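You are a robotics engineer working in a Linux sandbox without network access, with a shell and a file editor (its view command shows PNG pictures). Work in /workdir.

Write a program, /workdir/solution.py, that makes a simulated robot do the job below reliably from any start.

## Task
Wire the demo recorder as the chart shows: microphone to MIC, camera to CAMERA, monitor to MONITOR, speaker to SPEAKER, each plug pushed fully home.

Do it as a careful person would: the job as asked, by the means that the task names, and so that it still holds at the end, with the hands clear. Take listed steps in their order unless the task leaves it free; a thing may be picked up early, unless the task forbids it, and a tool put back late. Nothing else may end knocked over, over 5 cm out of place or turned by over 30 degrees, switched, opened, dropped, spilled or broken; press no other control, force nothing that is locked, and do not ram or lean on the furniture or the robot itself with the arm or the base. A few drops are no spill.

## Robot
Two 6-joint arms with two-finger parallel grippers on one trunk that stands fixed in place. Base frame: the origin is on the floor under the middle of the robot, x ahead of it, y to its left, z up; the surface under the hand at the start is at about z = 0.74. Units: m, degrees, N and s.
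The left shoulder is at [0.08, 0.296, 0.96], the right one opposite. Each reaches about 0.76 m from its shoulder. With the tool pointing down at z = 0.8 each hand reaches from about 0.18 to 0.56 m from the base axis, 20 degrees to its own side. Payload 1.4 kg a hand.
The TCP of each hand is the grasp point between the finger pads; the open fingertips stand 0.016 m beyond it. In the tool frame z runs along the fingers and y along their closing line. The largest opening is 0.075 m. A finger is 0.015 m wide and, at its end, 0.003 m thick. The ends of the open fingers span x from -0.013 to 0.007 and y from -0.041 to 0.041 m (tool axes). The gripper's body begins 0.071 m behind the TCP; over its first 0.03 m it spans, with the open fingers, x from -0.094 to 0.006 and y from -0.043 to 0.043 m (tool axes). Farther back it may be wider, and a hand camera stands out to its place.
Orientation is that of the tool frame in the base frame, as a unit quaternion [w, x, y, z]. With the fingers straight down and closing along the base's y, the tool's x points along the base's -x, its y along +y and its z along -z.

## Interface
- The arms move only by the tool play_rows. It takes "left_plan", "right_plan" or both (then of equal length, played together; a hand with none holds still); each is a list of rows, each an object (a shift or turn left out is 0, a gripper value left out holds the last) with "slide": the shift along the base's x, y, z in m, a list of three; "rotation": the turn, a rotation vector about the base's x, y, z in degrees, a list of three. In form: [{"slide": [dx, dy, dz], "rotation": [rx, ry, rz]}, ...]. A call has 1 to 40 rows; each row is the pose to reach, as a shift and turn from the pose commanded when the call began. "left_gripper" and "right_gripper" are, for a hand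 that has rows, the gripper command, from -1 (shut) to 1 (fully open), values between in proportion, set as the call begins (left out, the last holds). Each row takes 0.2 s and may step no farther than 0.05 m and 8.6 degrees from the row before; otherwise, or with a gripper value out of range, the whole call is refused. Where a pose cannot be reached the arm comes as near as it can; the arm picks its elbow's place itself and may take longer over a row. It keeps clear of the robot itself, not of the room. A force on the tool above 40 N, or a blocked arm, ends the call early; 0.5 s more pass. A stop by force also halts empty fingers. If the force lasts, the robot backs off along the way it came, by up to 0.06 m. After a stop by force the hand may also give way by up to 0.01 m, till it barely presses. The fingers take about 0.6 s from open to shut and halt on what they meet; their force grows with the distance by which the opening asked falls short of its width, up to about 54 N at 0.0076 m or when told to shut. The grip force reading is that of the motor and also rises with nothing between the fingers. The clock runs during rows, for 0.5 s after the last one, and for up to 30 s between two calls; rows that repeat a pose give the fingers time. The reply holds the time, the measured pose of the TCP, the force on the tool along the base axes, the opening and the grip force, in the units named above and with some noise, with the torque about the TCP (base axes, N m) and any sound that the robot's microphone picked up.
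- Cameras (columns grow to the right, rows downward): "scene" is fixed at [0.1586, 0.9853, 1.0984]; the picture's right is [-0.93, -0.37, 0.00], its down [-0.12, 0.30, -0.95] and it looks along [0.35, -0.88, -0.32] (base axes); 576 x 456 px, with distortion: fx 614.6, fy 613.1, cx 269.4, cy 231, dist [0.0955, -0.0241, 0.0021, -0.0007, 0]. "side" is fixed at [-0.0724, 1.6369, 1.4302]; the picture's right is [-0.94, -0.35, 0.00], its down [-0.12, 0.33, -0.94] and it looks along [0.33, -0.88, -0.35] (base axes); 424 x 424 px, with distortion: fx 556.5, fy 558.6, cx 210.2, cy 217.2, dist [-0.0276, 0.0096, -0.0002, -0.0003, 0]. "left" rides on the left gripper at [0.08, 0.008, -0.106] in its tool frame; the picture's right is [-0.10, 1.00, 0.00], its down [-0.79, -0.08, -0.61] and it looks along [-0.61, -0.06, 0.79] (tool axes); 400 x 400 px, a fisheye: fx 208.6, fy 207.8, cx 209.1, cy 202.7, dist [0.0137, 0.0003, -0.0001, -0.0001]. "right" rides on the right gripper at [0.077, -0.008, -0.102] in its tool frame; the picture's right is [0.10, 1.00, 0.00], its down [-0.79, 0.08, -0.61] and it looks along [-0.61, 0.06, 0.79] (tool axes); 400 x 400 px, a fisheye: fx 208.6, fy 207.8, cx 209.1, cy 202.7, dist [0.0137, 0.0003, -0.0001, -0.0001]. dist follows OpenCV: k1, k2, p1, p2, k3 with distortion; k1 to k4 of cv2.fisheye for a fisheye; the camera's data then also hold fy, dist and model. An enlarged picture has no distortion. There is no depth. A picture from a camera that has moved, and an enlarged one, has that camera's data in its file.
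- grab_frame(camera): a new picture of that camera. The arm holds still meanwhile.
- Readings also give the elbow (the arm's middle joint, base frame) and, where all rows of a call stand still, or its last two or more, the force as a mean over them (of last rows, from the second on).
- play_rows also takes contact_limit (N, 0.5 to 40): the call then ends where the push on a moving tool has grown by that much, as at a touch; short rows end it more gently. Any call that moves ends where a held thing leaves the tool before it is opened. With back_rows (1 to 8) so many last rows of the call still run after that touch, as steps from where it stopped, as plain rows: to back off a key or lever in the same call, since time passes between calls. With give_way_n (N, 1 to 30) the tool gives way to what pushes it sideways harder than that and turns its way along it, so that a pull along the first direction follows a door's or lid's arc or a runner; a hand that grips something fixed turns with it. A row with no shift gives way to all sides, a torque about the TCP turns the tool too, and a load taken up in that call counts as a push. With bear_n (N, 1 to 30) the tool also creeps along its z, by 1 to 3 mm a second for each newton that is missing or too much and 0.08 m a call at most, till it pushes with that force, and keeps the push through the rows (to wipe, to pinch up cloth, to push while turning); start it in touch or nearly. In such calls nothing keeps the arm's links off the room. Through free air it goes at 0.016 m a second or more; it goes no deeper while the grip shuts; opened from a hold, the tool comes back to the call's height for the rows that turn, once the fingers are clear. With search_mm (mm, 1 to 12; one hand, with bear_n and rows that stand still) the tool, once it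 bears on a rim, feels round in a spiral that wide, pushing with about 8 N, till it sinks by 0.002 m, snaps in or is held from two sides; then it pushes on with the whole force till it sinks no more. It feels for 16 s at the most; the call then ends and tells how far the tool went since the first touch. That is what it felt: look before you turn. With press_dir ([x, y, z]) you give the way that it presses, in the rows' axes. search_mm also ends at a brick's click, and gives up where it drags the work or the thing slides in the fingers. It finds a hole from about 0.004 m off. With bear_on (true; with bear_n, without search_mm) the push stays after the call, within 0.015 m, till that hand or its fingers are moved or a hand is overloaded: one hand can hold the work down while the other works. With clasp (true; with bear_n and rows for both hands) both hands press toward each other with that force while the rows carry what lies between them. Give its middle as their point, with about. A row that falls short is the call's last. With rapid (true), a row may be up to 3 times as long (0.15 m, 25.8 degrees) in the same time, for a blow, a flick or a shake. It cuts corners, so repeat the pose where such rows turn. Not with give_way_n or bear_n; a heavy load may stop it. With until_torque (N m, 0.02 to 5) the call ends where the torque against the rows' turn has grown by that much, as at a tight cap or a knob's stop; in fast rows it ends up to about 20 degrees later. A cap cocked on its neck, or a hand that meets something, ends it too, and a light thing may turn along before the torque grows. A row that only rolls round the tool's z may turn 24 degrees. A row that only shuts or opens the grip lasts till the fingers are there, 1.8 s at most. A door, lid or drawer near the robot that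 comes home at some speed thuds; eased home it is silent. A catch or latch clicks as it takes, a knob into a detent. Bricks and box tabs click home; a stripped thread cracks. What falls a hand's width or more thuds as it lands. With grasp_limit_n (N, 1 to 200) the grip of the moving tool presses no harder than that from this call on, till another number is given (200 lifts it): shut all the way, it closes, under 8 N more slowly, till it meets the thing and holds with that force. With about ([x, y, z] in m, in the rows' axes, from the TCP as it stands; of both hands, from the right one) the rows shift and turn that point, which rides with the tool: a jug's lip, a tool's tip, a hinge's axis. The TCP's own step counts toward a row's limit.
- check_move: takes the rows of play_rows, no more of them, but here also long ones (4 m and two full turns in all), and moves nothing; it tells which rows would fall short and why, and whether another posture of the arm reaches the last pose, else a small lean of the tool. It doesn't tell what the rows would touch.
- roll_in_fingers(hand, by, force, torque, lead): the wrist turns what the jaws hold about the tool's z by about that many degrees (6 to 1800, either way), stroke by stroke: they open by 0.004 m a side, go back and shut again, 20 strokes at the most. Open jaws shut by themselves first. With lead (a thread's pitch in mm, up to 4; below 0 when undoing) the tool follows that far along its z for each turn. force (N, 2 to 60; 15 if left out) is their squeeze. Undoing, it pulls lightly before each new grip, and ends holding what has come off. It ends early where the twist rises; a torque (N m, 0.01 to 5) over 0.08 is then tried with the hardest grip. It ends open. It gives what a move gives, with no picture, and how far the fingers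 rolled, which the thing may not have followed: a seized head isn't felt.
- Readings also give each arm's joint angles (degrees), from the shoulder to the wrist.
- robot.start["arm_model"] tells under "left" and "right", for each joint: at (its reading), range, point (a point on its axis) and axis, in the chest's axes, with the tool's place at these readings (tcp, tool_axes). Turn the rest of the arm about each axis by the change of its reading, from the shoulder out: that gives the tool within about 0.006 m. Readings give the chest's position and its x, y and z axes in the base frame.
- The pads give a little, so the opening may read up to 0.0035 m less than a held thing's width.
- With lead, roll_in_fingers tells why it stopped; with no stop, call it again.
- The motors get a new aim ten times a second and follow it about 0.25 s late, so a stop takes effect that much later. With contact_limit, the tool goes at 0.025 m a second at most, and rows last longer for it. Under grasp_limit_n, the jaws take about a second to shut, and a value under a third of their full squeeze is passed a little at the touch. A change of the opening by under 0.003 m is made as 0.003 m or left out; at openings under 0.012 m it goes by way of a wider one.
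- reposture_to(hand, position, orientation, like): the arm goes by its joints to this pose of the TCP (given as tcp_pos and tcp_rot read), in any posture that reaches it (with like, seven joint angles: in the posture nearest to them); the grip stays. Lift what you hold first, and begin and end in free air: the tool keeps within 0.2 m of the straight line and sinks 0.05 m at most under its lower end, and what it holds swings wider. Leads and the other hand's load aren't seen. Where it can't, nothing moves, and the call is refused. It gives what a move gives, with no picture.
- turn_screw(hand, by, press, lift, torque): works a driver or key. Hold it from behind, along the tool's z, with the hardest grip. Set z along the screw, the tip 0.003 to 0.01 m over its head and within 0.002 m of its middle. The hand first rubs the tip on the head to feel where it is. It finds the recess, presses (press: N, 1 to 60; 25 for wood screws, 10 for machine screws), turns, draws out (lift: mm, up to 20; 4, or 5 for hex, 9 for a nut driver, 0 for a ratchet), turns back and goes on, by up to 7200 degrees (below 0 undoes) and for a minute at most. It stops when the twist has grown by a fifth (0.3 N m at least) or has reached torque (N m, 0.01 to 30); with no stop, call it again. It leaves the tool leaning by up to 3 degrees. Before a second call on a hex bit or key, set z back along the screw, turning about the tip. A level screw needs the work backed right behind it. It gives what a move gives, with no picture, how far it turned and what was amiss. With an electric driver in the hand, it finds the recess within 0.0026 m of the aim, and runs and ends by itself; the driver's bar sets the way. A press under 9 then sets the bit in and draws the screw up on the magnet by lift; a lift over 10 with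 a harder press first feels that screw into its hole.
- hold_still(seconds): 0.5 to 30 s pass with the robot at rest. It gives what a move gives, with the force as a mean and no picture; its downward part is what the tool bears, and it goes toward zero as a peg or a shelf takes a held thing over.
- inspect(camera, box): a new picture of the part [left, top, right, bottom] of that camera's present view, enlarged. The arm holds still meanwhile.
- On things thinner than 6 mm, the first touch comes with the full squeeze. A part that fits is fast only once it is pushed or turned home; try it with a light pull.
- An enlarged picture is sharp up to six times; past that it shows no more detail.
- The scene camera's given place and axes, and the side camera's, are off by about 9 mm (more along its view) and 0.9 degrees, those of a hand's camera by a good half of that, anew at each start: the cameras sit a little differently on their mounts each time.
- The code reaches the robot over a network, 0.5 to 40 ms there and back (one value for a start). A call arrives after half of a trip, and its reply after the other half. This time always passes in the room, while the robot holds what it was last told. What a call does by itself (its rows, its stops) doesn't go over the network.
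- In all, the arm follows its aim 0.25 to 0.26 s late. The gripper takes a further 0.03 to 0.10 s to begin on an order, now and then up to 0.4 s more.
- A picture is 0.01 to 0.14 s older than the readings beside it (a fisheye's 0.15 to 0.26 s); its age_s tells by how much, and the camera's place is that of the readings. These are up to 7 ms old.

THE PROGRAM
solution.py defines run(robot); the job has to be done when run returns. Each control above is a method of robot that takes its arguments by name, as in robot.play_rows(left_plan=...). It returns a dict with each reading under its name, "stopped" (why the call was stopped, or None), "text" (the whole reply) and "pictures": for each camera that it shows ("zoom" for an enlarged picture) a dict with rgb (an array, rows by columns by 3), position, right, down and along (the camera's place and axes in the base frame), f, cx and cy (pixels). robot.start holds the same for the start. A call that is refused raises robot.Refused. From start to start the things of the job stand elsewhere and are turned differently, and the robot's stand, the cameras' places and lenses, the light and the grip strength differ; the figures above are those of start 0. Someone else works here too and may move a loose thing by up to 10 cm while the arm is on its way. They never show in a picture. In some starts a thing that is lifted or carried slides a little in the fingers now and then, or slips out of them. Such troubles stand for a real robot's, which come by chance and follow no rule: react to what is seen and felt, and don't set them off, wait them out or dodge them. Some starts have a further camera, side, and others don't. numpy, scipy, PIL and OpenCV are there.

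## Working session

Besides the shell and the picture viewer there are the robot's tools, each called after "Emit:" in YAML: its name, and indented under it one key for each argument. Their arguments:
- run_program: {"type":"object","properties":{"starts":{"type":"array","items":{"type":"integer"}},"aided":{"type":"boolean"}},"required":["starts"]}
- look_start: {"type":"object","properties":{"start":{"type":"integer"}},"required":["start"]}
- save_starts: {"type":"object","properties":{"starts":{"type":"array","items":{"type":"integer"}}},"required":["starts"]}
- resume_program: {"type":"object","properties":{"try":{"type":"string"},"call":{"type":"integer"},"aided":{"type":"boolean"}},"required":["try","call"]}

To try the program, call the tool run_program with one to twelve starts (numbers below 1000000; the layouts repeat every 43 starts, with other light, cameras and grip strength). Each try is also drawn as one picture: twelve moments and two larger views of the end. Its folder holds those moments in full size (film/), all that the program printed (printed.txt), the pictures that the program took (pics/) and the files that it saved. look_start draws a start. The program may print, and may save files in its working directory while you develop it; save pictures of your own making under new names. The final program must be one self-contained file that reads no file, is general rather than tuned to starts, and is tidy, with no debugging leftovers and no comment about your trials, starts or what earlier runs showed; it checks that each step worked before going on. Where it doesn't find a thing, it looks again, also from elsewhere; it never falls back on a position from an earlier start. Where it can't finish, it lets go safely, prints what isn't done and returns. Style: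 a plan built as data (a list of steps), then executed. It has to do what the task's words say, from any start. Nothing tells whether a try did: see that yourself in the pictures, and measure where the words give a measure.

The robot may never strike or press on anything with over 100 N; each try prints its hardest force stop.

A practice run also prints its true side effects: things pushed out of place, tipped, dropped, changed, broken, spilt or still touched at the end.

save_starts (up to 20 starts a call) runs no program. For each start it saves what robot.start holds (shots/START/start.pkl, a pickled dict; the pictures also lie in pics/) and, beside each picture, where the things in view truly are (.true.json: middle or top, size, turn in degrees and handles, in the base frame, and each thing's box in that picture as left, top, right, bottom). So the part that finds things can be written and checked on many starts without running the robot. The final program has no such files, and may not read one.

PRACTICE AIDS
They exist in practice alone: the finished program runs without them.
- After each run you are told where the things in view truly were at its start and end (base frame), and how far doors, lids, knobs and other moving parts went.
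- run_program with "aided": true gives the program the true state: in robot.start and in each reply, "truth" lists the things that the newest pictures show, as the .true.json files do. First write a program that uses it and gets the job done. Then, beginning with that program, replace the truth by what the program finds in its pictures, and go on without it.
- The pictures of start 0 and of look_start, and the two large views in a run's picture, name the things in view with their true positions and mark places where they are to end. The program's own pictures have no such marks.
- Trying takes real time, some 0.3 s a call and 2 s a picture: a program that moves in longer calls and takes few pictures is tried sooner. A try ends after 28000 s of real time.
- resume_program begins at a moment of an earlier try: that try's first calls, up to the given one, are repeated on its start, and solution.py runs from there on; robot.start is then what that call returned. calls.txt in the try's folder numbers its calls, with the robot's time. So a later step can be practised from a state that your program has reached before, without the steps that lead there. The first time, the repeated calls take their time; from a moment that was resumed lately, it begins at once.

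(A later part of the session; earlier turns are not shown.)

Emit:
run_program:
  starts: [484,485,486,487,488,489,490,491,492,493,494,495]

```text
start 484: the program ran to its end; ended at 768 s after 556 calls; force stops 0; side effects: none; picture: runs/054_start484/film.png
truly, at the start (base frame, m): red microphone lead middle [0.523, 0.408, 0.744]; red microphone plug middle [0.377, 0.413, 0.747], turned 78.0 degrees; red microphone plug middle [0.658, 0.352, 0.747], turned -102.0 degrees; grey video lead middle [0.494, 0.518, 0.743]; grey video plug middle [0.359, 0.498, 0.746], turned 87.0 degrees; grey video plug middle [0.626, 0.486, 0.746], turned -93.0 degrees; black video lead middle [0.568, -0.453, 0.743]; black video plug middle [0.432, -0.443, 0.746], turned 97.0 degrees; black video plug middle [0.698, -0.412, 0.746], turned -83.0 degrees; green speaker lead middle [0.606, -0.34, 0.743]; green speaker plug middle [0.47, -0.315, 0.746], turned 90.0 degrees; green speaker plug middle [0.741, -0.314, 0.746], turned -90.0 degrees
truly, at the end (base frame, m): red microphone lead middle [0.419, 0.202, 0.765]; red microphone plug middle [0.494, 0.119, 0.78], turned -90.0 degrees; red microphone plug middle [0.494, 0.29, 0.78], turned -90.0 degrees; grey video lead middle [0.41, 0.13, 0.767]; grey video plug middle [0.483, 0.063, 0.78], turned -91.0 degrees; grey video plug middle [0.483, 0.201, 0.781], turned -90.0 degrees; black video lead middle [0.412, -0.06, 0.765]; black video plug middle [0.483, 0.006, 0.78], turned -89.0 degrees; black video plug middle [0.483, -0.131, 0.78], turned -90.0 degrees; green speaker lead middle [0.42, -0.135, 0.767]; green speaker plug middle [0.486, -0.049, 0.78], turned -89.0 degrees; green speaker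 plug middle [0.486, -0.225, 0.78], turned -90.0 degrees

start 485: the program ran to its end; ended at 812 s after 604 calls; force stops 0; side effects: none; picture: runs/054_start485/film.png
truly, at the start (base frame, m): red microphone lead middle [0.509, 0.465, 0.744]; red microphone plug middle [0.37, 0.421, 0.747], turned 98.0 degrees; red microphone plug middle [0.655, 0.46, 0.747], turned -82.0 degrees; grey video lead middle [0.56, 0.379, 0.743]; grey video plug middle [0.425, 0.365, 0.746], turned 85.0 degrees; grey video plug middle [0.691, 0.342, 0.746], turned -95.0 degrees; black video lead middle [0.558, -0.408, 0.743]; black video plug middle [0.422, -0.419, 0.746], turned 106.0 degrees; black video plug middle [0.679, -0.348, 0.746], turned -74.0 degrees; green speaker lead middle [0.484, -0.298, 0.743]; green speaker plug middle [0.351, -0.259, 0.746], turned 84.0 degrees
truly, at the end (base frame, m): red microphone lead middle [0.369, 0.202, 0.765]; red microphone plug middle [0.444, 0.119, 0.78], turned -90.0 degrees; red microphone plug middle [0.444, 0.29, 0.78], turned -90.0 degrees; grey video lead middle [0.36, 0.13, 0.767]; grey video plug middle [0.433, 0.063, 0.78], turned -91.0 degrees; grey video plug middle [0.433, 0.201, 0.781], turned -90.0 degrees; black video lead middle [0.362, -0.06, 0.764]; black video plug middle [0.433, 0.006, 0.78], turned -89.0 degrees; black video plug middle [0.433, -0.131, 0.78], turned -90.0 degrees; green speaker lead middle [0.37, -0.135, 0.767]; green speaker plug middle [0.436, -0.049, 0.78], turned -90.0 degrees; green speaker plug middle [0.436, -0.225, 0.78], turned -89.0 degrees

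start 486: the program ran to its end; ended at 770 s after 557 calls; force stops 0; side effects: none; picture: runs/054_start486/film.png
truly, at the start (base frame, m): red microphone lead middle [0.472, 0.414, 0.744]; red microphone plug middle [0.328, 0.389, 0.747], turned 90.0 degrees; red microphone plug middle [0.616, 0.389, 0.747], turned -90.0 degrees; grey video lead middle [0.498, 0.51, 0.743]; grey video plug middle [0.379, 0.446, 0.746], turned 107.0 degrees; grey video plug middle [0.633, 0.526, 0.746], turned -73.0 degrees; black video lead middle [0.56, -0.333, 0.745]; black video plug middle [0.43, -0.294, 0.746], turned 86.0 degrees; black video plug middle [0.695, -0.323, 0.746], turned -96.0 degrees; green speaker lead middle [0.455, -0.32, 0.743]; green speaker plug middle [0.326, -0.272, 0.746], turned 80.0 degrees; green speaker plug middle [0.593, -0.318, 0.746], turned -101.0 degrees; wiring chart middle [0.738, -0.025, 0.873], turned -101.0 degrees
truly, at the end (base frame, m): red microphone lead middle [0.369, 0.202, 0.764]; red microphone plug middle [0.444, 0.119, 0.78], turned -90.0 degrees; red microphone plug middle [0.444, 0.29, 0.78], turned -90.0 degrees; grey video lead middle [0.361, 0.13, 0.766]; grey video plug middle [0.433, 0.063, 0.78], turned -91.0 degrees; grey video plug middle [0.433, 0.201, 0.781], turned -90.0 degrees; black video lead middle [0.361, -0.06, 0.765]; black video plug middle [0.433, 0.007, 0.78], turned -89.0 degrees; black video plug middle [0.433, -0.131, 0.78], turned -90.0 degrees; green speaker lead middle [0.369, -0.135, 0.768]; green speaker plug middle [0.436, -0.049, 0.78], turned -89.0 degrees; green speaker plug middle [0.436, -0.225, 0.78], turned -90.0 degrees

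start 487: the program ran to its end; ended at 816 s after 600 calls; force stops 0; side effects: none; picture: runs/054_start487/film.png
truly, at the start (base frame, m): red microphone lead middle [0.474, 0.505, 0.744]; red microphone plug middle [0.344, 0.436, 0.747], turned 108.0 degrees; red microphone plug middle [0.618, 0.526, 0.747], turned -72.0 degrees; grey video lead middle [0.562, 0.46, 0.743]; grey video plug middle [0.43, 0.43, 0.746], turned 92.0 degrees; grey video plug middle [0.697, 0.438, 0.746], turned -88.0 degrees; black video lead middle [0.562, -0.39, 0.743]; black video plug middle [0.427, -0.406, 0.746], turned 108.0 degrees; black video plug middle [0.681, -0.325, 0.746], turned -72.0 degrees; green speaker lead middle [0.578, -0.286, 0.743]; green speaker plug middle [0.441, -0.265, 0.746], turned 92.0 degrees; green speaker plug middle [0.713, -0.257, 0.746], turned -88.0 degrees
truly, at the end (base frame, m): red microphone lead middle [0.369, 0.252, 0.764]; red microphone plug middle [0.444, 0.169, 0.78], turned -90.0 degrees; red microphone plug middle [0.444, 0.34, 0.78], turned -90.0 degrees; grey video lead middle [0.36, 0.18, 0.767]; grey video plug middle [0.433, 0.113, 0.78], turned -91.0 degrees; grey video plug middle [0.433, 0.251, 0.78], turned -90.0 degrees; black video lead middle [0.361, -0.009, 0.765]; black video plug middle [0.433, 0.057, 0.78], turned -89.0 degrees; black video plug middle [0.433, -0.081, 0.78], turned -91.0 degrees; green speaker lead middle [0.369, -0.085, 0.768]; green speaker plug middle [0.436, 0.001, 0.78], turned -89.0 degrees; green speaker plug middle [0.436, -0.175, 0.78], turned -90.0 degrees

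start 488: the program ran to its end; ended at 1000 s after 840 calls; force stops 0; side effects: none; picture: runs/054_start488/film.png
truly, at the start (base frame, m): red microphone lead middle [0.147, 0.609, 0.744]; red microphone plug middle [0.068, 0.486, 0.747], turned 137.0 degrees; red microphone plug middle [0.263, 0.698, 0.747], turned -43.0 degrees; grey video lead middle [0.064, 0.653, 0.743]; grey video plug middle [0.001, 0.533, 0.746], turned 142.0 degrees; grey video plug middle [0.167, 0.742, 0.746], turned -38.0 degrees; black video lead middle [0.69, 0.042, 0.744]; black video plug middle [0.593, -0.054, 0.746], turned 145.0 degrees; black video plug middle [0.745, 0.166, 0.746], turned -34.0 degrees; green speaker lead middle [0.739, 0.164, 0.743]; green speaker plug middle [0.661, 0.05, 0.746], turned 156.0 degrees; green speaker plug middle [0.771, 0.299, 0.746], turned -24.0 degrees
truly, at the end (base frame, m): red microphone lead middle [0.207, 0.432, 0.78]; red microphone plug middle [0.179, 0.519, 0.78], turned -46.0 degrees; red microphone plug middle [0.3, 0.398, 0.78], turned -45.0 degrees; grey video lead middle [0.232, 0.351, 0.762]; grey video plug middle [0.235, 0.449, 0.78], turned -46.0 degrees; grey video plug middle [0.333, 0.351, 0.78], turned -45.0 degrees; black video lead middle [0.369, 0.214, 0.763]; black video plug middle [0.372, 0.311, 0.78], turned -44.0 degrees; black video plug middle [0.47, 0.214, 0.78], turned -45.0 degrees; green speaker lead middle [0.427, 0.166, 0.768]; green speaker plug middle [0.414, 0.273, 0.78], turned -45.0 degrees; green speaker plug middle [0.538, 0.149, 0.78], turned -45.0 degrees

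start 489: the program ran to its end; ended at 757 s after 545 calls; force stops 0; side effects: none; picture: runs/054_start489/film.png
truly, at the start (base frame, m): red microphone lead middle [0.498, 0.364, 0.744]; red microphone plug middle [0.36, 0.315, 0.747], turned 99.0 degrees; red microphone plug middle [0.644, 0.362, 0.747], turned -81.0 degrees; grey video lead middle [0.533, 0.522, 0.743]; grey video plug middle [0.398, 0.527, 0.746], turned 77.0 degrees; grey video plug middle [0.658, 0.468, 0.746], turned -103.0 degrees; black video lead middle [0.628, -0.444, 0.743]; black video plug middle [0.493, -0.427, 0.746], turned 93.0 degrees; black video plug middle [0.76, -0.412, 0.746], turned -87.0 degrees; green speaker lead middle [0.621, -0.386, 0.743]; green speaker plug middle [0.486, -0.354, 0.746], turned 87.0 degrees; green speaker plug middle [0.758, -0.367, 0.746], turned -93.0 degrees
truly, at the end (base frame, m): red microphone lead middle [0.419, 0.202, 0.765]; red microphone plug middle [0.494, 0.119, 0.78], turned -90.0 degrees; red microphone plug middle [0.494, 0.29, 0.78], turned -90.0 degrees; grey video lead middle [0.411, 0.13, 0.767]; grey video plug middle [0.483, 0.063, 0.78], turned -90.0 degrees; grey video plug middle [0.483, 0.201, 0.78], turned -90.0 degrees; black video lead middle [0.412, -0.06, 0.764]; black video plug middle [0.483, 0.006, 0.78], turned -89.0 degrees; black video plug middle [0.483, -0.131, 0.78], turned -91.0 degrees; green speaker lead middle [0.42, -0.135, 0.767]; green speaker plug middle [0.486, -0.049, 0.78], turned -89.0 degrees; green speaker plug middle [0.486, -0.225, 0.78], turned -90.0 degrees

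start 490: the program ran to its end; ended at 816 s after 584 calls; force stops 0; side effects: none; picture: runs/054_start490/film.png
truly, at the start (base frame, m): red microphone lead middle [0.504, 0.447, 0.744]; red microphone plug middle [0.358, 0.432, 0.747], turned 86.0 degrees; red microphone plug middle [0.646, 0.411, 0.747], turned -94.0 degrees; grey video lead middle [0.625, 0.54, 0.743]; grey video plug middle [0.49, 0.555, 0.746], turned 73.0 degrees; grey video plug middle [0.746, 0.477, 0.746], turned -107.0 degrees; black video lead middle [0.659, -0.366, 0.743]; black video plug middle [0.525, -0.387, 0.746], turned 110.0 degrees; black video plug middle [0.776, -0.297, 0.746], turned -70.0 degrees; green speaker lead middle [0.554, -0.259, 0.743]; green speaker plug middle [0.424, -0.212, 0.746], turned 81.0 degrees; green speaker plug middle [0.693, -0.256, 0.746], turned -99.0 degrees
truly, at the end (base frame, m): red microphone lead middle [0.419, 0.252, 0.765]; red microphone plug middle [0.494, 0.169, 0.78], turned -90.0 degrees; red microphone plug middle [0.494, 0.34, 0.78], turned -90.0 degrees; grey video lead middle [0.41, 0.18, 0.768]; grey video plug middle [0.483, 0.113, 0.78], turned -90.0 degrees; grey video plug middle [0.483, 0.251, 0.781], turned -90.0 degrees; black video lead middle [0.411, -0.009, 0.766]; black video plug middle [0.483, 0.057, 0.78], turned -89.0 degrees; black video plug middle [0.483, -0.081, 0.78], turned -91.0 degrees; green speaker lead middle [0.419, -0.085, 0.769]; green speaker plug middle [0.486, 0.001, 0.78], turned -89.0 degrees; green speaker plug middle [0.486, -0.175, 0.78], turned -90.0 degrees

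start 491: the program ran to its end; ended at 820 s after 605 calls; force stops 0; side effects: none; picture: runs/054_start491/film.png
truly, at the start (base frame, m): red microphone lead middle [0.485, 0.447, 0.744]; red microphone plug middle [0.343, 0.413, 0.747], turned 93.0 degrees; red microphone plug middle [0.63, 0.429, 0.747], turned -87.0 degrees; grey video lead middle [0.567, 0.381, 0.743]; grey video plug middle [0.432, 0.364, 0.746], turned 86.0 degrees; grey video plug middle [0.698, 0.346, 0.746], turned -94.0 degrees; black video lead middle [0.568, -0.331, 0.744]; black video plug middle [0.439, -0.29, 0.746], turned 83.0 degrees; black video plug middle [0.704, -0.321, 0.746], turned -97.0 degrees; green speaker lead middle [0.426, -0.28, 0.743]; green speaker plug middle [0.31, -0.205, 0.746], turned 68.0 degrees; wiring chart middle [0.727, 0.043, 0.873], turned -88.0 degrees
truly, at the end (base frame, m): red microphone lead middle [0.37, 0.202, 0.764]; red microphone plug middle [0.444, 0.119, 0.78], turned -90.0 degrees; red microphone plug middle [0.444, 0.29, 0.78], turned -90.0 degrees; grey video lead middle [0.361, 0.13, 0.766]; grey video plug middle [0.433, 0.063, 0.78], turned -90.0 degrees; grey video plug middle [0.433, 0.201, 0.78], turned -90.0 degrees; black video lead middle [0.361, -0.059, 0.766]; black video plug middle [0.433, 0.007, 0.78], turned -89.0 degrees; black video plug middle [0.433, -0.131, 0.78], turned -91.0 degrees; green speaker lead middle [0.369, -0.135, 0.769]; green speaker plug middle [0.436, -0.049, 0.78], turned -89.0 degrees; green speaker plug middle [0.436, -0.225, 0.78], turned -90.0 degrees

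start 492: the program ran to its end; ended at 813 s after 594 calls; force stops 0; side effects: none; picture: runs/054_start492/film.png
truly, at the start (base frame, m): red microphone lead middle [0.543, 0.341, 0.744]; red microphone plug middle [0.399, 0.317, 0.747], turned 90.0 degrees; red microphone plug middle [0.687, 0.314, 0.747], turned -90.0 degrees; grey video lead middle [0.486, 0.472, 0.743]; grey video plug middle [0.37, 0.401, 0.746], turned 111.0 degrees; grey video plug middle [0.62, 0.495, 0.746], turned -69.0 degrees; black video lead middle [0.545, -0.413, 0.743]; black video plug middle [0.421, -0.358, 0.746], turned 77.0 degrees; black video plug middle [0.681, -0.418, 0.746], turned -103.0 degrees; green speaker lead middle [0.443, -0.41, 0.745]; green speaker plug middle [0.308, -0.381, 0.746], turned 87.0 degrees; green speaker plug middle [0.581, -0.393, 0.746], turned -96.0 degrees
truly, at the end (base frame, m): red microphone lead middle [0.369, 0.152, 0.765]; red microphone plug middle [0.444, 0.069, 0.78], turned -90.0 degrees; red microphone plug middle [0.444, 0.24, 0.78], turned -90.0 degrees; grey video lead middle [0.36, 0.08, 0.769]; grey video plug middle [0.433, 0.013, 0.78], turned -91.0 degrees; grey video plug middle [0.433, 0.151, 0.781], turned -90.0 degrees; black video lead middle [0.361, -0.11, 0.765]; black video plug middle [0.433, -0.043, 0.78], turned -89.0 degrees; black video plug middle [0.433, -0.181, 0.78], turned -90.0 degrees; green speaker lead middle [0.369, -0.185, 0.768]; green speaker plug middle [0.436, -0.099, 0.78], turned -89.0 degrees; green speaker plug middle [0.436, -0.275, 0.78], turned -90.0 degrees

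start 493: the program ran to its end; ended at 829 s after 596 calls; force stops 0; side effects: none; picture: runs/054_start493/film.png
truly, at the start (base frame, m): red microphone lead middle [0.488, 0.296, 0.744]; red microphone plug middle [0.363, 0.221, 0.747], turned 111.0 degrees; red microphone plug middle [0.632, 0.324, 0.747], turned -69.0 degrees; grey video lead middle [0.554, 0.38, 0.743]; grey video plug middle [0.435, 0.314, 0.746], turned 109.0 degrees; grey video plug middle [0.689, 0.398, 0.746], turned -71.0 degrees; black video lead middle [0.561, -0.494, 0.743]; black video plug middle [0.434, -0.444, 0.746], turned 79.0 degrees; black video plug middle [0.697, -0.494, 0.746], turned -101.0 degrees; green speaker lead middle [0.429, -0.353, 0.743]; green speaker plug middle [0.31, -0.282, 0.746], turned 70.0 degrees; green speaker plug middle [0.565, -0.377, 0.746], turned -110.0 degrees; wiring chart middle [0.724, -0.045, 0.873], turned -92.0 degrees
truly, at the end (base frame, m): red microphone lead middle [0.369, 0.152, 0.765]; red microphone plug middle [0.444, 0.069, 0.78], turned -90.0 degrees; red microphone plug middle [0.444, 0.24, 0.78], turned -90.0 degrees; grey video lead middle [0.36, 0.08, 0.767]; grey video plug middle [0.433, 0.013, 0.78], turned -91.0 degrees; grey video plug middle [0.433, 0.151, 0.78], turned -90.0 degrees; black video lead middle [0.363, -0.11, 0.762]; black video plug middle [0.433, -0.043, 0.78], turned -90.0 degrees; black video plug middle [0.433, -0.181, 0.78], turned -90.0 degrees; green speaker lead middle [0.37, -0.186, 0.766]; green speaker plug middle [0.436, -0.099, 0.78], turned -89.0 degrees; green speaker plug middle [0.436, -0.275, 0.78], turned -89.0 degrees

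start 494: the program ran to its end; ended at 861 s after 631 calls; force stops 0; side effects: none; picture: runs/054_start494/film.png
truly, at the start (base frame, m): red microphone lead middle [0.47, 0.393, 0.744]; red microphone plug middle [0.33, 0.351, 0.747], turned 97.0 degrees; red microphone plug middle [0.616, 0.384, 0.747], turned -83.0 degrees; grey video lead middle [0.446, 0.475, 0.743]; grey video plug middle [0.312, 0.452, 0.746], turned 89.0 degrees; grey video plug middle [0.579, 0.446, 0.746], turned -91.0 degrees; black video lead middle [0.532, -0.293, 0.749]; black video plug middle [0.397, -0.274, 0.746], turned 92.0 degrees; black video plug middle [0.664, -0.263, 0.746], turned -88.0 degrees; green speaker lead middle [0.431, -0.325, 0.743]; green speaker plug middle [0.295, -0.301, 0.746], turned 91.0 degrees
truly, at the end (base frame, m): red microphone lead middle [0.37, 0.202, 0.764]; red microphone plug middle [0.444, 0.119, 0.78], turned -90.0 degrees; red microphone plug middle [0.444, 0.29, 0.78], turned -90.0 degrees; grey video lead middle [0.361, 0.13, 0.767]; grey video plug middle [0.433, 0.063, 0.78], turned -90.0 degrees; grey video plug middle [0.433, 0.201, 0.781], turned -90.0 degrees; black video lead middle [0.36, -0.059, 0.767]; black video plug middle [0.433, 0.007, 0.78], turned -89.0 degrees; black video plug middle [0.433, -0.131, 0.78], turned -91.0 degrees; green speaker lead middle [0.368, -0.135, 0.772]; green speaker plug middle [0.436, -0.049, 0.78], turned -89.0 degrees; green speaker plug middle [0.436, -0.225, 0.78], turned -89.0 degrees

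start 495: the program ran to its end; ended at 925 s after 638 calls; force stops 0; side effects: none; picture: runs/054_start495/film.png
truly, at the start (base frame, m): red microphone lead middle [0.535, 0.367, 0.745]; red microphone plug middle [0.395, 0.321, 0.747], turned 98.0 degrees; red microphone plug middle [0.681, 0.361, 0.747], turned -82.0 degrees; grey video lead middle [0.478, 0.368, 0.743]; grey video plug middle [0.345, 0.396, 0.746], turned 67.0 degrees; grey video plug middle [0.591, 0.293, 0.746], turned -113.0 degrees; black video lead middle [0.601, -0.456, 0.749]; black video plug middle [0.465, -0.461, 0.746], turned 102.0 degrees; black video plug middle [0.726, -0.405, 0.746], turned -78.0 degrees; green speaker lead middle [0.517, -0.439, 0.743]; green speaker plug middle [0.395, -0.374, 0.746], turned 73.0 degrees
truly, at the end (base frame, m): red microphone lead middle [0.37, 0.152, 0.763]; red microphone plug middle [0.444, 0.069, 0.78], turned -90.0 degrees; red microphone plug middle [0.444, 0.24, 0.78], turned -90.0 degrees; grey video lead middle [0.363, 0.08, 0.763]; grey video plug middle [0.433, 0.013, 0.78], turned -91.0 degrees; grey video plug middle [0.433, 0.151, 0.781], turned -90.0 degrees; black video lead middle [0.363, -0.113, 0.762]; black video plug middle [0.433, -0.043, 0.78], turned -89.0 degrees; black video plug middle [0.433, -0.181, 0.78], turned -90.0 degrees; green speaker lead middle [0.369, -0.185, 0.768]; green speaker plug middle [0.436, -0.099, 0.78], turned -89.0 degrees; green speaker plug middle [0.436, -0.275, 0.78], turned -90.0 degrees
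```

```bash
cd /workdir; cat runs/054_start*/printed.txt | wc -c; md5sum solution.py
```

```text
0
764e02f60f5db32669dc07adc8fd1ed9  solution.py
```

Emit:
run_program:
  starts: [496,497,498,499,500,501,502,503,504,505,506,507]

```text
start 496: the program ran to its end; ended at 818 s after 608 calls; force stops 0; side effects: none; picture: runs/055_start496/film.png
truly, at the start (base frame, m): red microphone lead middle [0.643, 0.354, 0.744]; red microphone plug middle [0.5, 0.32, 0.747], turned 94.0 degrees; red microphone plug middle [0.788, 0.337, 0.747], turned -86.0 degrees; grey video lead middle [0.516, 0.376, 0.744]; grey video plug middle [0.385, 0.34, 0.746], turned 94.0 degrees; grey video plug middle [0.651, 0.361, 0.746], turned -86.0 degrees; black video lead middle [0.591, -0.55, 0.743]; black video plug middle [0.458, -0.526, 0.746], turned 90.0 degrees; black video plug middle [0.725, -0.524, 0.746], turned -90.0 degrees; green speaker lead middle [0.572, -0.374, 0.743]; green speaker plug middle [0.435, -0.387, 0.746], turned 106.0 degrees; green speaker plug middle [0.696, -0.312, 0.746], turned -74.0 degrees
truly, at the end (base frame, m): red microphone lead middle [0.42, 0.102, 0.764]; red microphone plug middle [0.494, 0.019, 0.78], turned -90.0 degrees; red microphone plug middle [0.494, 0.19, 0.78], turned -90.0 degrees; grey video lead middle [0.412, 0.03, 0.763]; grey video plug middle [0.483, -0.036, 0.78], turned -92.0 degrees; grey video plug middle [0.483, 0.101, 0.78], turned -90.0 degrees; black video lead middle [0.411, -0.16, 0.765]; black video plug middle [0.483, -0.094, 0.78], turned -89.0 degrees; black video plug middle [0.483, -0.231, 0.78], turned -90.0 degrees; green speaker lead middle [0.419, -0.235, 0.767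]; green speaker plug middle [0.486, -0.149, 0.78], turned -89.0 degrees; green speaker plug middle [0.486, -0.325, 0.78], turned -90.0 degrees

start 497: the program ran to its end; ended at 847 s after 603 calls; force stops 0; side effects: none; picture: runs/055_start497/film.png
truly, at the start (base frame, m): red microphone lead middle [0.486, 0.345, 0.744]; red microphone plug middle [0.359, 0.273, 0.747], turned 110.0 degrees; red microphone plug middle [0.631, 0.369, 0.747], turned -70.0 degrees; grey video lead middle [0.521, 0.495, 0.743]; grey video plug middle [0.392, 0.452, 0.746], turned 97.0 degrees; grey video plug middle [0.657, 0.487, 0.746], turned -83.0 degrees; black video lead middle [0.519, -0.404, 0.743]; black video plug middle [0.384, -0.389, 0.746], turned 95.0 degrees; black video plug middle [0.65, -0.368, 0.746], turned -85.0 degrees; green speaker lead middle [0.532, -0.315, 0.743]; green speaker plug middle [0.4, -0.274, 0.746], turned 83.0 degrees; green speaker plug middle [0.67, -0.305, 0.746], turned -97.0 degrees
truly, at the end (base frame, m): red microphone lead middle [0.369, 0.202, 0.765]; red microphone plug middle [0.444, 0.119, 0.78], turned -90.0 degrees; red microphone plug middle [0.444, 0.29, 0.78], turned -90.0 degrees; grey video lead middle [0.36, 0.13, 0.767]; grey video plug middle [0.433, 0.063, 0.78], turned -90.0 degrees; grey video plug middle [0.433, 0.201, 0.781], turned -90.0 degrees; black video lead middle [0.361, -0.06, 0.766]; black video plug middle [0.433, 0.006, 0.78], turned -89.0 degrees; black video plug middle [0.433, -0.131, 0.78], turned -90.0 degrees; green speaker lead middle [0.369, -0.135, 0.769]; green speaker plug middle [0.436, -0.049, 0.78], turned -89.0 degrees; green speaker plug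 middle [0.436, -0.225, 0.78], turned -90.0 degrees

start 498: the program ran to its end; ended at 889 s after 616 calls; force stops 0; side effects: none; picture: runs/055_start498/film.png
truly, at the start (base frame, m): red microphone lead middle [0.635, 0.415, 0.745]; red microphone plug middle [0.49, 0.417, 0.747], turned 80.0 degrees; red microphone plug middle [0.769, 0.361, 0.747], turned -101.0 degrees; grey video lead middle [0.612, 0.416, 0.744]; grey video plug middle [0.491, 0.35, 0.746], turned 110.0 degrees; grey video plug middle [0.746, 0.446, 0.747], turned -62.0 degrees; black video lead middle [0.599, -0.345, 0.743]; black video plug middle [0.474, -0.292, 0.746], turned 78.0 degrees; black video plug middle [0.735, -0.349, 0.746], turned -102.0 degrees; green speaker lead middle [0.522, -0.298, 0.748]; green speaker plug middle [0.387, -0.274, 0.746], turned 90.0 degrees; green speaker plug middle [0.659, -0.274, 0.746], turned -90.0 degrees
truly, at the end (base frame, m): red microphone lead middle [0.419, 0.202, 0.765]; red microphone plug middle [0.494, 0.119, 0.78], turned -90.0 degrees; red microphone plug middle [0.494, 0.29, 0.78], turned -90.0 degrees; grey video lead middle [0.41, 0.129, 0.769]; grey video plug middle [0.483, 0.063, 0.78], turned -91.0 degrees; grey video plug middle [0.483, 0.201, 0.781], turned -90.0 degrees; black video lead middle [0.411, -0.06, 0.766]; black video plug middle [0.483, 0.007, 0.78], turned -89.0 degrees; black video plug middle [0.483, -0.131, 0.78], turned -90.0 degrees; green speaker lead middle [0.419, -0.135, 0.77]; green speaker plug middle [0.486, -0.049, 0.78], turned -89.0 degrees; green speaker plug middle [0.486, -0.225, 0.78], turned -90.0 degrees

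start 499: the program ran to its end; ended at 760 s after 547 calls; force stops 0; side effects: none; picture: runs/055_start499/film.png
truly, at the start (base frame, m): red microphone lead middle [0.595, 0.393, 0.744]; red microphone plug middle [0.45, 0.412, 0.747], turned 73.0 degrees; red microphone plug middle [0.724, 0.325, 0.747], turned -107.0 degrees; grey video lead middle [0.561, 0.514, 0.743]; grey video plug middle [0.427, 0.492, 0.746], turned 88.0 degrees; grey video plug middle [0.694, 0.484, 0.746], turned -92.0 degrees; black video lead middle [0.457, -0.438, 0.743]; black video plug middle [0.325, -0.406, 0.746], turned 87.0 degrees; black video plug middle [0.591, -0.42, 0.746], turned -93.0 degrees; green speaker lead middle [0.435, -0.345, 0.743]; green speaker plug middle [0.311, -0.284, 0.746], turned 74.0 degrees; green speaker plug middle [0.573, -0.357, 0.746], turned -106.0 degrees
truly, at the end (base frame, m): red microphone lead middle [0.369, 0.202, 0.764]; red microphone plug middle [0.444, 0.119, 0.78], turned -90.0 degrees; red microphone plug middle [0.444, 0.29, 0.78], turned -90.0 degrees; grey video lead middle [0.36, 0.13, 0.766]; grey video plug middle [0.433, 0.063, 0.78], turned -91.0 degrees; grey video plug middle [0.434, 0.201, 0.78], turned -90.0 degrees; black video lead middle [0.362, -0.059, 0.765]; black video plug middle [0.433, 0.007, 0.78], turned -89.0 degrees; black video plug middle [0.433, -0.131, 0.78], turned -91.0 degrees; green speaker lead middle [0.37, -0.135, 0.767]; green speaker plug middle [0.436, -0.049, 0.78], turned -89.0 degrees; green speaker plug middle [0.436, -0.225, 0.78], turned -90.0 degrees

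start 500: the program ran to its end; ended at 777 s after 582 calls; force stops 0; side effects: none; picture: runs/055_start500/film.png
truly, at the start (base frame, m): red microphone lead middle [0.562, 0.409, 0.746]; red microphone plug middle [0.429, 0.354, 0.747], turned 102.0 degrees; red microphone plug middle [0.711, 0.413, 0.747], turned -78.0 degrees; grey video lead middle [0.649, 0.379, 0.743]; grey video plug middle [0.513, 0.385, 0.746], turned 76.0 degrees; grey video plug middle [0.773, 0.322, 0.746], turned -104.0 degrees; black video lead middle [0.487, -0.425, 0.743]; black video plug middle [0.359, -0.38, 0.746], turned 81.0 degrees; black video plug middle [0.623, -0.42, 0.746], turned -99.0 degrees; green speaker lead middle [0.53, -0.316, 0.743]; green speaker plug middle [0.417, -0.237, 0.746], turned 65.0 degrees; green speaker plug middle [0.664, -0.35, 0.746], turned -115.0 degrees
truly, at the end (base frame, m): red microphone lead middle [0.42, 0.198, 0.766]; red microphone plug middle [0.494, 0.119, 0.78], turned -90.0 degrees; red microphone plug middle [0.494, 0.29, 0.78], turned -90.0 degrees; grey video lead middle [0.41, 0.13, 0.767]; grey video plug middle [0.483, 0.063, 0.78], turned -91.0 degrees; grey video plug middle [0.483, 0.201, 0.781], turned -90.0 degrees; black video lead middle [0.411, -0.059, 0.765]; black video plug middle [0.483, 0.006, 0.78], turned -89.0 degrees; black video plug middle [0.483, -0.131, 0.78], turned -91.0 degrees; green speaker lead middle [0.419, -0.135, 0.768]; green speaker plug middle [0.486, -0.049, 0.78], turned -89.0 degrees; green speaker plug middle [0.485, -0.225, 0.781], turned -90.0 degrees

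start 501: the program ran to its end; ended at 792 s after 584 calls; force stops 0; side effects: none; picture: runs/055_start501/film.png
truly, at the start (base frame, m): red microphone lead middle [0.597, 0.372, 0.744]; red microphone plug middle [0.455, 0.339, 0.747], turned 93.0 degrees; red microphone plug middle [0.742, 0.354, 0.747], turned -87.0 degrees; grey video lead middle [0.47, 0.472, 0.743]; grey video plug middle [0.342, 0.426, 0.746], turned 99.0 degrees; grey video plug middle [0.606, 0.467, 0.746], turned -81.0 degrees; black video lead middle [0.559, -0.474, 0.743]; black video plug middle [0.425, -0.451, 0.746], turned 91.0 degrees; black video plug middle [0.691, -0.446, 0.746], turned -89.0 degrees; green speaker lead middle [0.526, -0.377, 0.743]; green speaker plug middle [0.391, -0.345, 0.746], turned 87.0 degrees; green speaker plug middle [0.663, -0.358, 0.746], turned -93.0 degrees
truly, at the end (base frame, m): red microphone lead middle [0.37, 0.152, 0.764]; red microphone plug middle [0.444, 0.069, 0.78], turned -90.0 degrees; red microphone plug middle [0.444, 0.24, 0.78], turned -90.0 degrees; grey video lead middle [0.36, 0.079, 0.768]; grey video plug middle [0.433, 0.013, 0.78], turned -90.0 degrees; grey video plug middle [0.433, 0.151, 0.78], turned -90.0 degrees; black video lead middle [0.361, -0.109, 0.765]; black video plug middle [0.433, -0.044, 0.78], turned -89.0 degrees; black video plug middle [0.433, -0.181, 0.781], turned -91.0 degrees; green speaker lead middle [0.37, -0.185, 0.768]; green speaker plug middle [0.436, -0.099, 0.78], turned -89.0 degrees; green speaker plug middle [0.436, -0.275, 0.78], turned -89.0 degrees

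start 502: the program ran to its end; ended at 777 s after 593 calls; force stops 0; side effects: none; picture: runs/055_start502/film.png
truly, at the start (base frame, m): red microphone lead middle [0.567, 0.357, 0.744]; red microphone plug middle [0.422, 0.378, 0.747], turned 72.0 degrees; red microphone plug middle [0.695, 0.288, 0.747], turned -108.0 degrees; grey video lead middle [0.499, 0.471, 0.743]; grey video plug middle [0.365, 0.448, 0.746], turned 89.0 degrees; grey video plug middle [0.632, 0.443, 0.746], turned -91.0 degrees; black video lead middle [0.444, -0.423, 0.743]; black video plug middle [0.309, -0.424, 0.746], turned 101.0 degrees; black video plug middle [0.571, -0.373, 0.746], turned -79.0 degrees; green speaker lead middle [0.461, -0.348, 0.743]; green speaker plug middle [0.323, -0.335, 0.746], turned 95.0 degrees; green speaker plug middle [0.594, -0.31, 0.746], turned -85.0 degrees
truly, at the end (base frame, m): red microphone lead middle [0.369, 0.202, 0.765]; red microphone plug middle [0.444, 0.119, 0.78], turned -90.0 degrees; red microphone plug middle [0.444, 0.29, 0.78], turned -90.0 degrees; grey video lead middle [0.36, 0.131, 0.767]; grey video plug middle [0.433, 0.064, 0.78], turned -92.0 degrees; grey video plug middle [0.433, 0.201, 0.781], turned -90.0 degrees; black video lead middle [0.361, -0.059, 0.765]; black video plug middle [0.433, 0.006, 0.78], turned -89.0 degrees; black video plug middle [0.433, -0.131, 0.78], turned -91.0 degrees; green speaker lead middle [0.369, -0.135, 0.768]; green speaker plug middle [0.436, -0.049, 0.78], turned -89.0 degrees; green speaker plug middle [0.436, -0.225, 0.78], turned -89.0 degrees

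start 503: the program ran to its end; ended at 835 s after 611 calls; force stops 0; side effects: none; picture: runs/055_start503/film.png
truly, at the start (base frame, m): red microphone lead middle [0.536, 0.461, 0.744]; red microphone plug middle [0.413, 0.386, 0.747], turned 115.0 degrees; red microphone plug middle [0.678, 0.483, 0.747], turned -67.0 degrees; grey video lead middle [0.594, 0.468, 0.745]; grey video plug middle [0.46, 0.481, 0.746], turned 69.0 degrees; grey video plug middle [0.717, 0.41, 0.746], turned -104.0 degrees; black video lead middle [0.585, -0.34, 0.743]; black video plug middle [0.45, -0.327, 0.746], turned 95.0 degrees; black video plug middle [0.716, -0.302, 0.746], turned -85.0 degrees; green speaker lead middle [0.458, -0.39, 0.743]; green speaker plug middle [0.34, -0.318, 0.746], turned 69.0 degrees; green speaker plug middle [0.594, -0.414, 0.746], turned -111.0 degrees
truly, at the end (base frame, m): red microphone lead middle [0.37, 0.202, 0.763]; red microphone plug middle [0.444, 0.119, 0.78], turned -90.0 degrees; red microphone plug middle [0.444, 0.29, 0.78], turned -90.0 degrees; grey video lead middle [0.363, 0.131, 0.762]; grey video plug middle [0.433, 0.064, 0.78], turned -91.0 degrees; grey video plug middle [0.433, 0.201, 0.781], turned -90.0 degrees; black video lead middle [0.361, -0.06, 0.765]; black video plug middle [0.433, 0.006, 0.78], turned -89.0 degrees; black video plug middle [0.433, -0.131, 0.78], turned -90.0 degrees; green speaker lead middle [0.369, -0.135, 0.768]; green speaker plug middle [0.436, -0.049, 0.78], turned -90.0 degrees; green speaker plug middle [0.436, -0.225, 0.78], turned -90.0 degrees

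start 504: the program ran to its end; ended at 853 s after 611 calls; force stops 0; side effects: none; picture: runs/055_start504/film.png
truly, at the start (base frame, m): red microphone lead middle [0.588, 0.442, 0.744]; red microphone plug middle [0.442, 0.453, 0.747], turned 76.0 degrees; red microphone plug middle [0.721, 0.382, 0.747], turned -104.0 degrees; grey video lead middle [0.552, 0.557, 0.743]; grey video plug middle [0.423, 0.515, 0.746], turned 97.0 degrees; grey video plug middle [0.688, 0.548, 0.746], turned -83.0 degrees; black video lead middle [0.434, -0.367, 0.744]; black video plug middle [0.299, -0.357, 0.746], turned 96.0 degrees; black video plug middle [0.564, -0.328, 0.746], turned -83.0 degrees; green speaker lead middle [0.49, -0.321, 0.743]; green speaker plug middle [0.353, -0.303, 0.746], turned 93.0 degrees; green speaker plug middle [0.625, -0.289, 0.746], turned -88.0 degrees
truly, at the end (base frame, m): red microphone lead middle [0.369, 0.252, 0.764]; red microphone plug middle [0.444, 0.169, 0.78], turned -90.0 degrees; red microphone plug middle [0.444, 0.34, 0.78], turned -90.0 degrees; grey video lead middle [0.361, 0.18, 0.766]; grey video plug middle [0.433, 0.114, 0.78], turned -92.0 degrees; grey video plug middle [0.433, 0.251, 0.781], turned -90.0 degrees; black video lead middle [0.361, -0.009, 0.767]; black video plug middle [0.433, 0.057, 0.78], turned -89.0 degrees; black video plug middle [0.433, -0.081, 0.78], turned -90.0 degrees; green speaker lead middle [0.369, -0.085, 0.771]; green speaker plug middle [0.436, 0.001, 0.78], turned -89.0 degrees; green speaker plug middle [0.436, -0.175, 0.78], turned -90.0 degrees

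start 505: the program ran to its end; ended at 826 s after 623 calls; force stops 0; side effects: none; picture: runs/055_start505/film.png
truly, at the start (base frame, m): red microphone lead middle [0.506, 0.396, 0.744]; red microphone plug middle [0.376, 0.329, 0.747], turned 107.0 degrees; grey video lead middle [0.503, 0.511, 0.743]; grey video plug middle [0.367, 0.509, 0.746], turned 80.0 degrees; grey video plug middle [0.63, 0.463, 0.746], turned -100.0 degrees; black video lead middle [0.495, -0.41, 0.743]; black video plug middle [0.367, -0.365, 0.746], turned 81.0 degrees; black video plug middle [0.631, -0.405, 0.746], turned -99.0 degrees; green speaker lead middle [0.513, -0.332, 0.743]; green speaker plug middle [0.375, -0.318, 0.746], turned 95.0 degrees; green speaker plug middle [0.646, -0.296, 0.746], turned -85.0 degrees
truly, at the end (base frame, m): red microphone lead middle [0.369, 0.202, 0.764]; red microphone plug middle [0.444, 0.119, 0.78], turned -90.0 degrees; red microphone plug middle [0.444, 0.29, 0.78], turned -90.0 degrees; grey video lead middle [0.361, 0.13, 0.766]; grey video plug middle [0.433, 0.063, 0.78], turned -90.0 degrees; grey video plug middle [0.433, 0.201, 0.781], turned -90.0 degrees; black video lead middle [0.362, -0.06, 0.764]; black video plug middle [0.433, 0.007, 0.78], turned -89.0 degrees; black video plug middle [0.433, -0.131, 0.78], turned -90.0 degrees; green speaker lead middle [0.37, -0.135, 0.768]; green speaker plug middle [0.436, -0.049, 0.78], turned -89.0 degrees; green speaker plug middle [0.436, -0.225, 0.78], turned -89.0 degrees

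start 506: the program ran to its end; ended at 831 s after 586 calls; force stops 0; side effects: none; picture: runs/055_start506/film.png
truly, at the start (base frame, m): red microphone lead middle [0.503, 0.338, 0.744]; red microphone plug middle [0.371, 0.277, 0.747], turned 104.0 degrees; red microphone plug middle [0.65, 0.348, 0.747], turned -76.0 degrees; grey video lead middle [0.481, 0.478, 0.743]; grey video plug middle [0.348, 0.453, 0.746], turned 90.0 degrees; grey video plug middle [0.615, 0.451, 0.746], turned -90.0 degrees; black video lead middle [0.502, -0.403, 0.743]; black video plug middle [0.371, -0.367, 0.746], turned 86.0 degrees; black video plug middle [0.637, -0.387, 0.746], turned -94.0 degrees; green speaker lead middle [0.574, -0.338, 0.743]; green speaker plug middle [0.438, -0.311, 0.746], turned 90.0 degrees; green speaker plug middle [0.71, -0.313, 0.746], turned -90.0 degrees
truly, at the end (base frame, m): red microphone lead middle [0.369, 0.201, 0.765]; red microphone plug middle [0.444, 0.119, 0.78], turned -90.0 degrees; red microphone plug middle [0.444, 0.29, 0.78], turned -90.0 degrees; grey video lead middle [0.36, 0.131, 0.766]; grey video plug middle [0.433, 0.064, 0.78], turned -92.0 degrees; grey video plug middle [0.433, 0.201, 0.78], turned -90.0 degrees; black video lead middle [0.361, -0.059, 0.765]; black video plug middle [0.433, 0.006, 0.78], turned -89.0 degrees; black video plug middle [0.433, -0.131, 0.78], turned -90.0 degrees; green speaker lead middle [0.369, -0.135, 0.768]; green speaker plug middle [0.436, -0.049, 0.78], turned -89.0 degrees; green speaker plug middle [0.435, -0.225, 0.78], turned -90.0 degrees

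start 507: the program ran to its end; ended at 815 s after 584 calls; force stops 0; side effects: none; picture: runs/055_start507/film.png
truly, at the start (base frame, m): red microphone lead middle [0.51, 0.411, 0.749]; red microphone plug middle [0.38, 0.345, 0.747], turned 107.0 degrees; red microphone plug middle [0.655, 0.43, 0.747], turned -73.0 degrees; grey video lead middle [0.587, 0.48, 0.743]; grey video plug middle [0.467, 0.414, 0.746], turned 108.0 degrees; grey video plug middle [0.722, 0.496, 0.746], turned -72.0 degrees; black video lead middle [0.607, -0.283, 0.748]; black video plug middle [0.474, -0.251, 0.746], turned 87.0 degrees; black video plug middle [0.741, -0.264, 0.746], turned -93.0 degrees; green speaker lead middle [0.5, -0.327, 0.743]; green speaker plug middle [0.365, -0.297, 0.746], turned 88.0 degrees; green speaker plug middle [0.637, -0.307, 0.746], turned -92.0 degrees
truly, at the end (base frame, m): red microphone lead middle [0.419, 0.251, 0.765]; red microphone plug middle [0.494, 0.169, 0.78], turned -90.0 degrees; red microphone plug middle [0.494, 0.34, 0.78], turned -90.0 degrees; grey video lead middle [0.41, 0.18, 0.768]; grey video plug middle [0.483, 0.113, 0.78], turned -91.0 degrees; grey video plug middle [0.483, 0.251, 0.78], turned -90.0 degrees; black video lead middle [0.41, -0.009, 0.767]; black video plug middle [0.483, 0.056, 0.78], turned -89.0 degrees; black video plug middle [0.483, -0.081, 0.78], turned -91.0 degrees; green speaker lead middle [0.419, -0.084, 0.771]; green speaker plug middle [0.486, 0.001, 0.78], turned -90.0 degrees; green speaker plug middle [0.486, -0.175, 0.78], turned -90.0 degrees
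```

```bash
cd /workdir; md5sum solution.py runs/055_start507/solution.py; echo "printed bytes: $(cat runs/05[45]_start*/printed.txt | wc -c)"; python3 - <<'EOF'
import glob,cv2,numpy as np
for d in sorted(glob.glob('runs/05[45]_start*')):
    c=[l.split()[3] for l in open(d+'/calls.txt') if len(l.split())>3]
    c=[x for x in c if x!='check_move']
    print(d[-3:],sum(a=='play_rows' and b=='inspect' for a,b in zip(c,c[1:])),end=' | ')
ims=[cv2.imread(sorted(glob.glob(f'runs/055_start{s}/pics/*_zoom.png'))[-1]) for s in (500,506,507)]
cv2.imwrite('out/m1.png',np.hstack([cv2.resize(i[::-1,::-1],(520,520),interpolation=cv2.INTER_CUBIC) for i in ims]))
EOF
echo; grep -n "open(\|pickle\|truth\"\|TODO\|debug" solution.py; grep -n "^import\|^from" solution.py
```

```text
764e02f60f5db32669dc07adc8fd1ed9  solution.py
764e02f60f5db32669dc07adc8fd1ed9  runs/055_start507/solution.py
printed bytes: 0
484 8 | 485 8 | 486 8 | 487 8 | 488 8 | 489 8 | 490 8 | 491 8 | 492 8 | 493 8 | 494 8 | 495 8 | 496 8 | 497 8 | 498 8 | 499 8 | 500 8 | 501 8 | 502 8 | 503 8 | 504 8 | 505 8 | 506 8 | 507 8 | 
7:import functools
8:import itertools
9:import re
10:from collections import Counter, namedtuple
11:from contextlib import suppress
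13:import cv2
14:import numpy as np
15:from PIL import Image, ImageDraw, ImageFont
16:from scipy.spatial.transform import Rotation
```

View /workdir/out/m1.png

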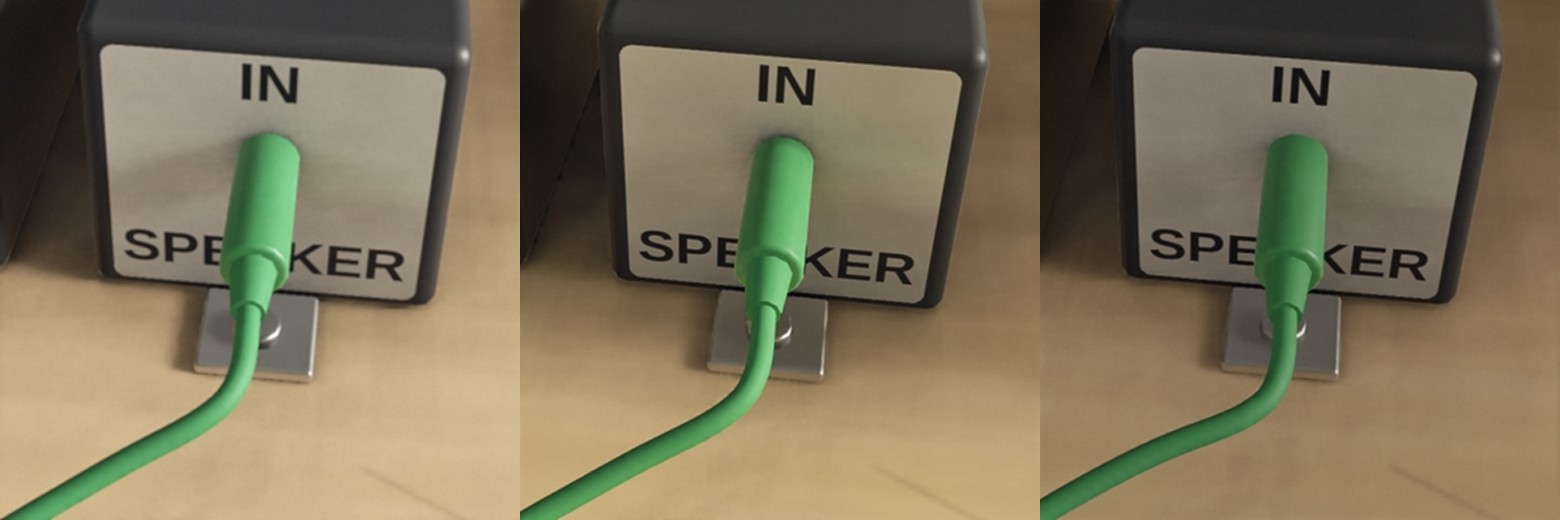

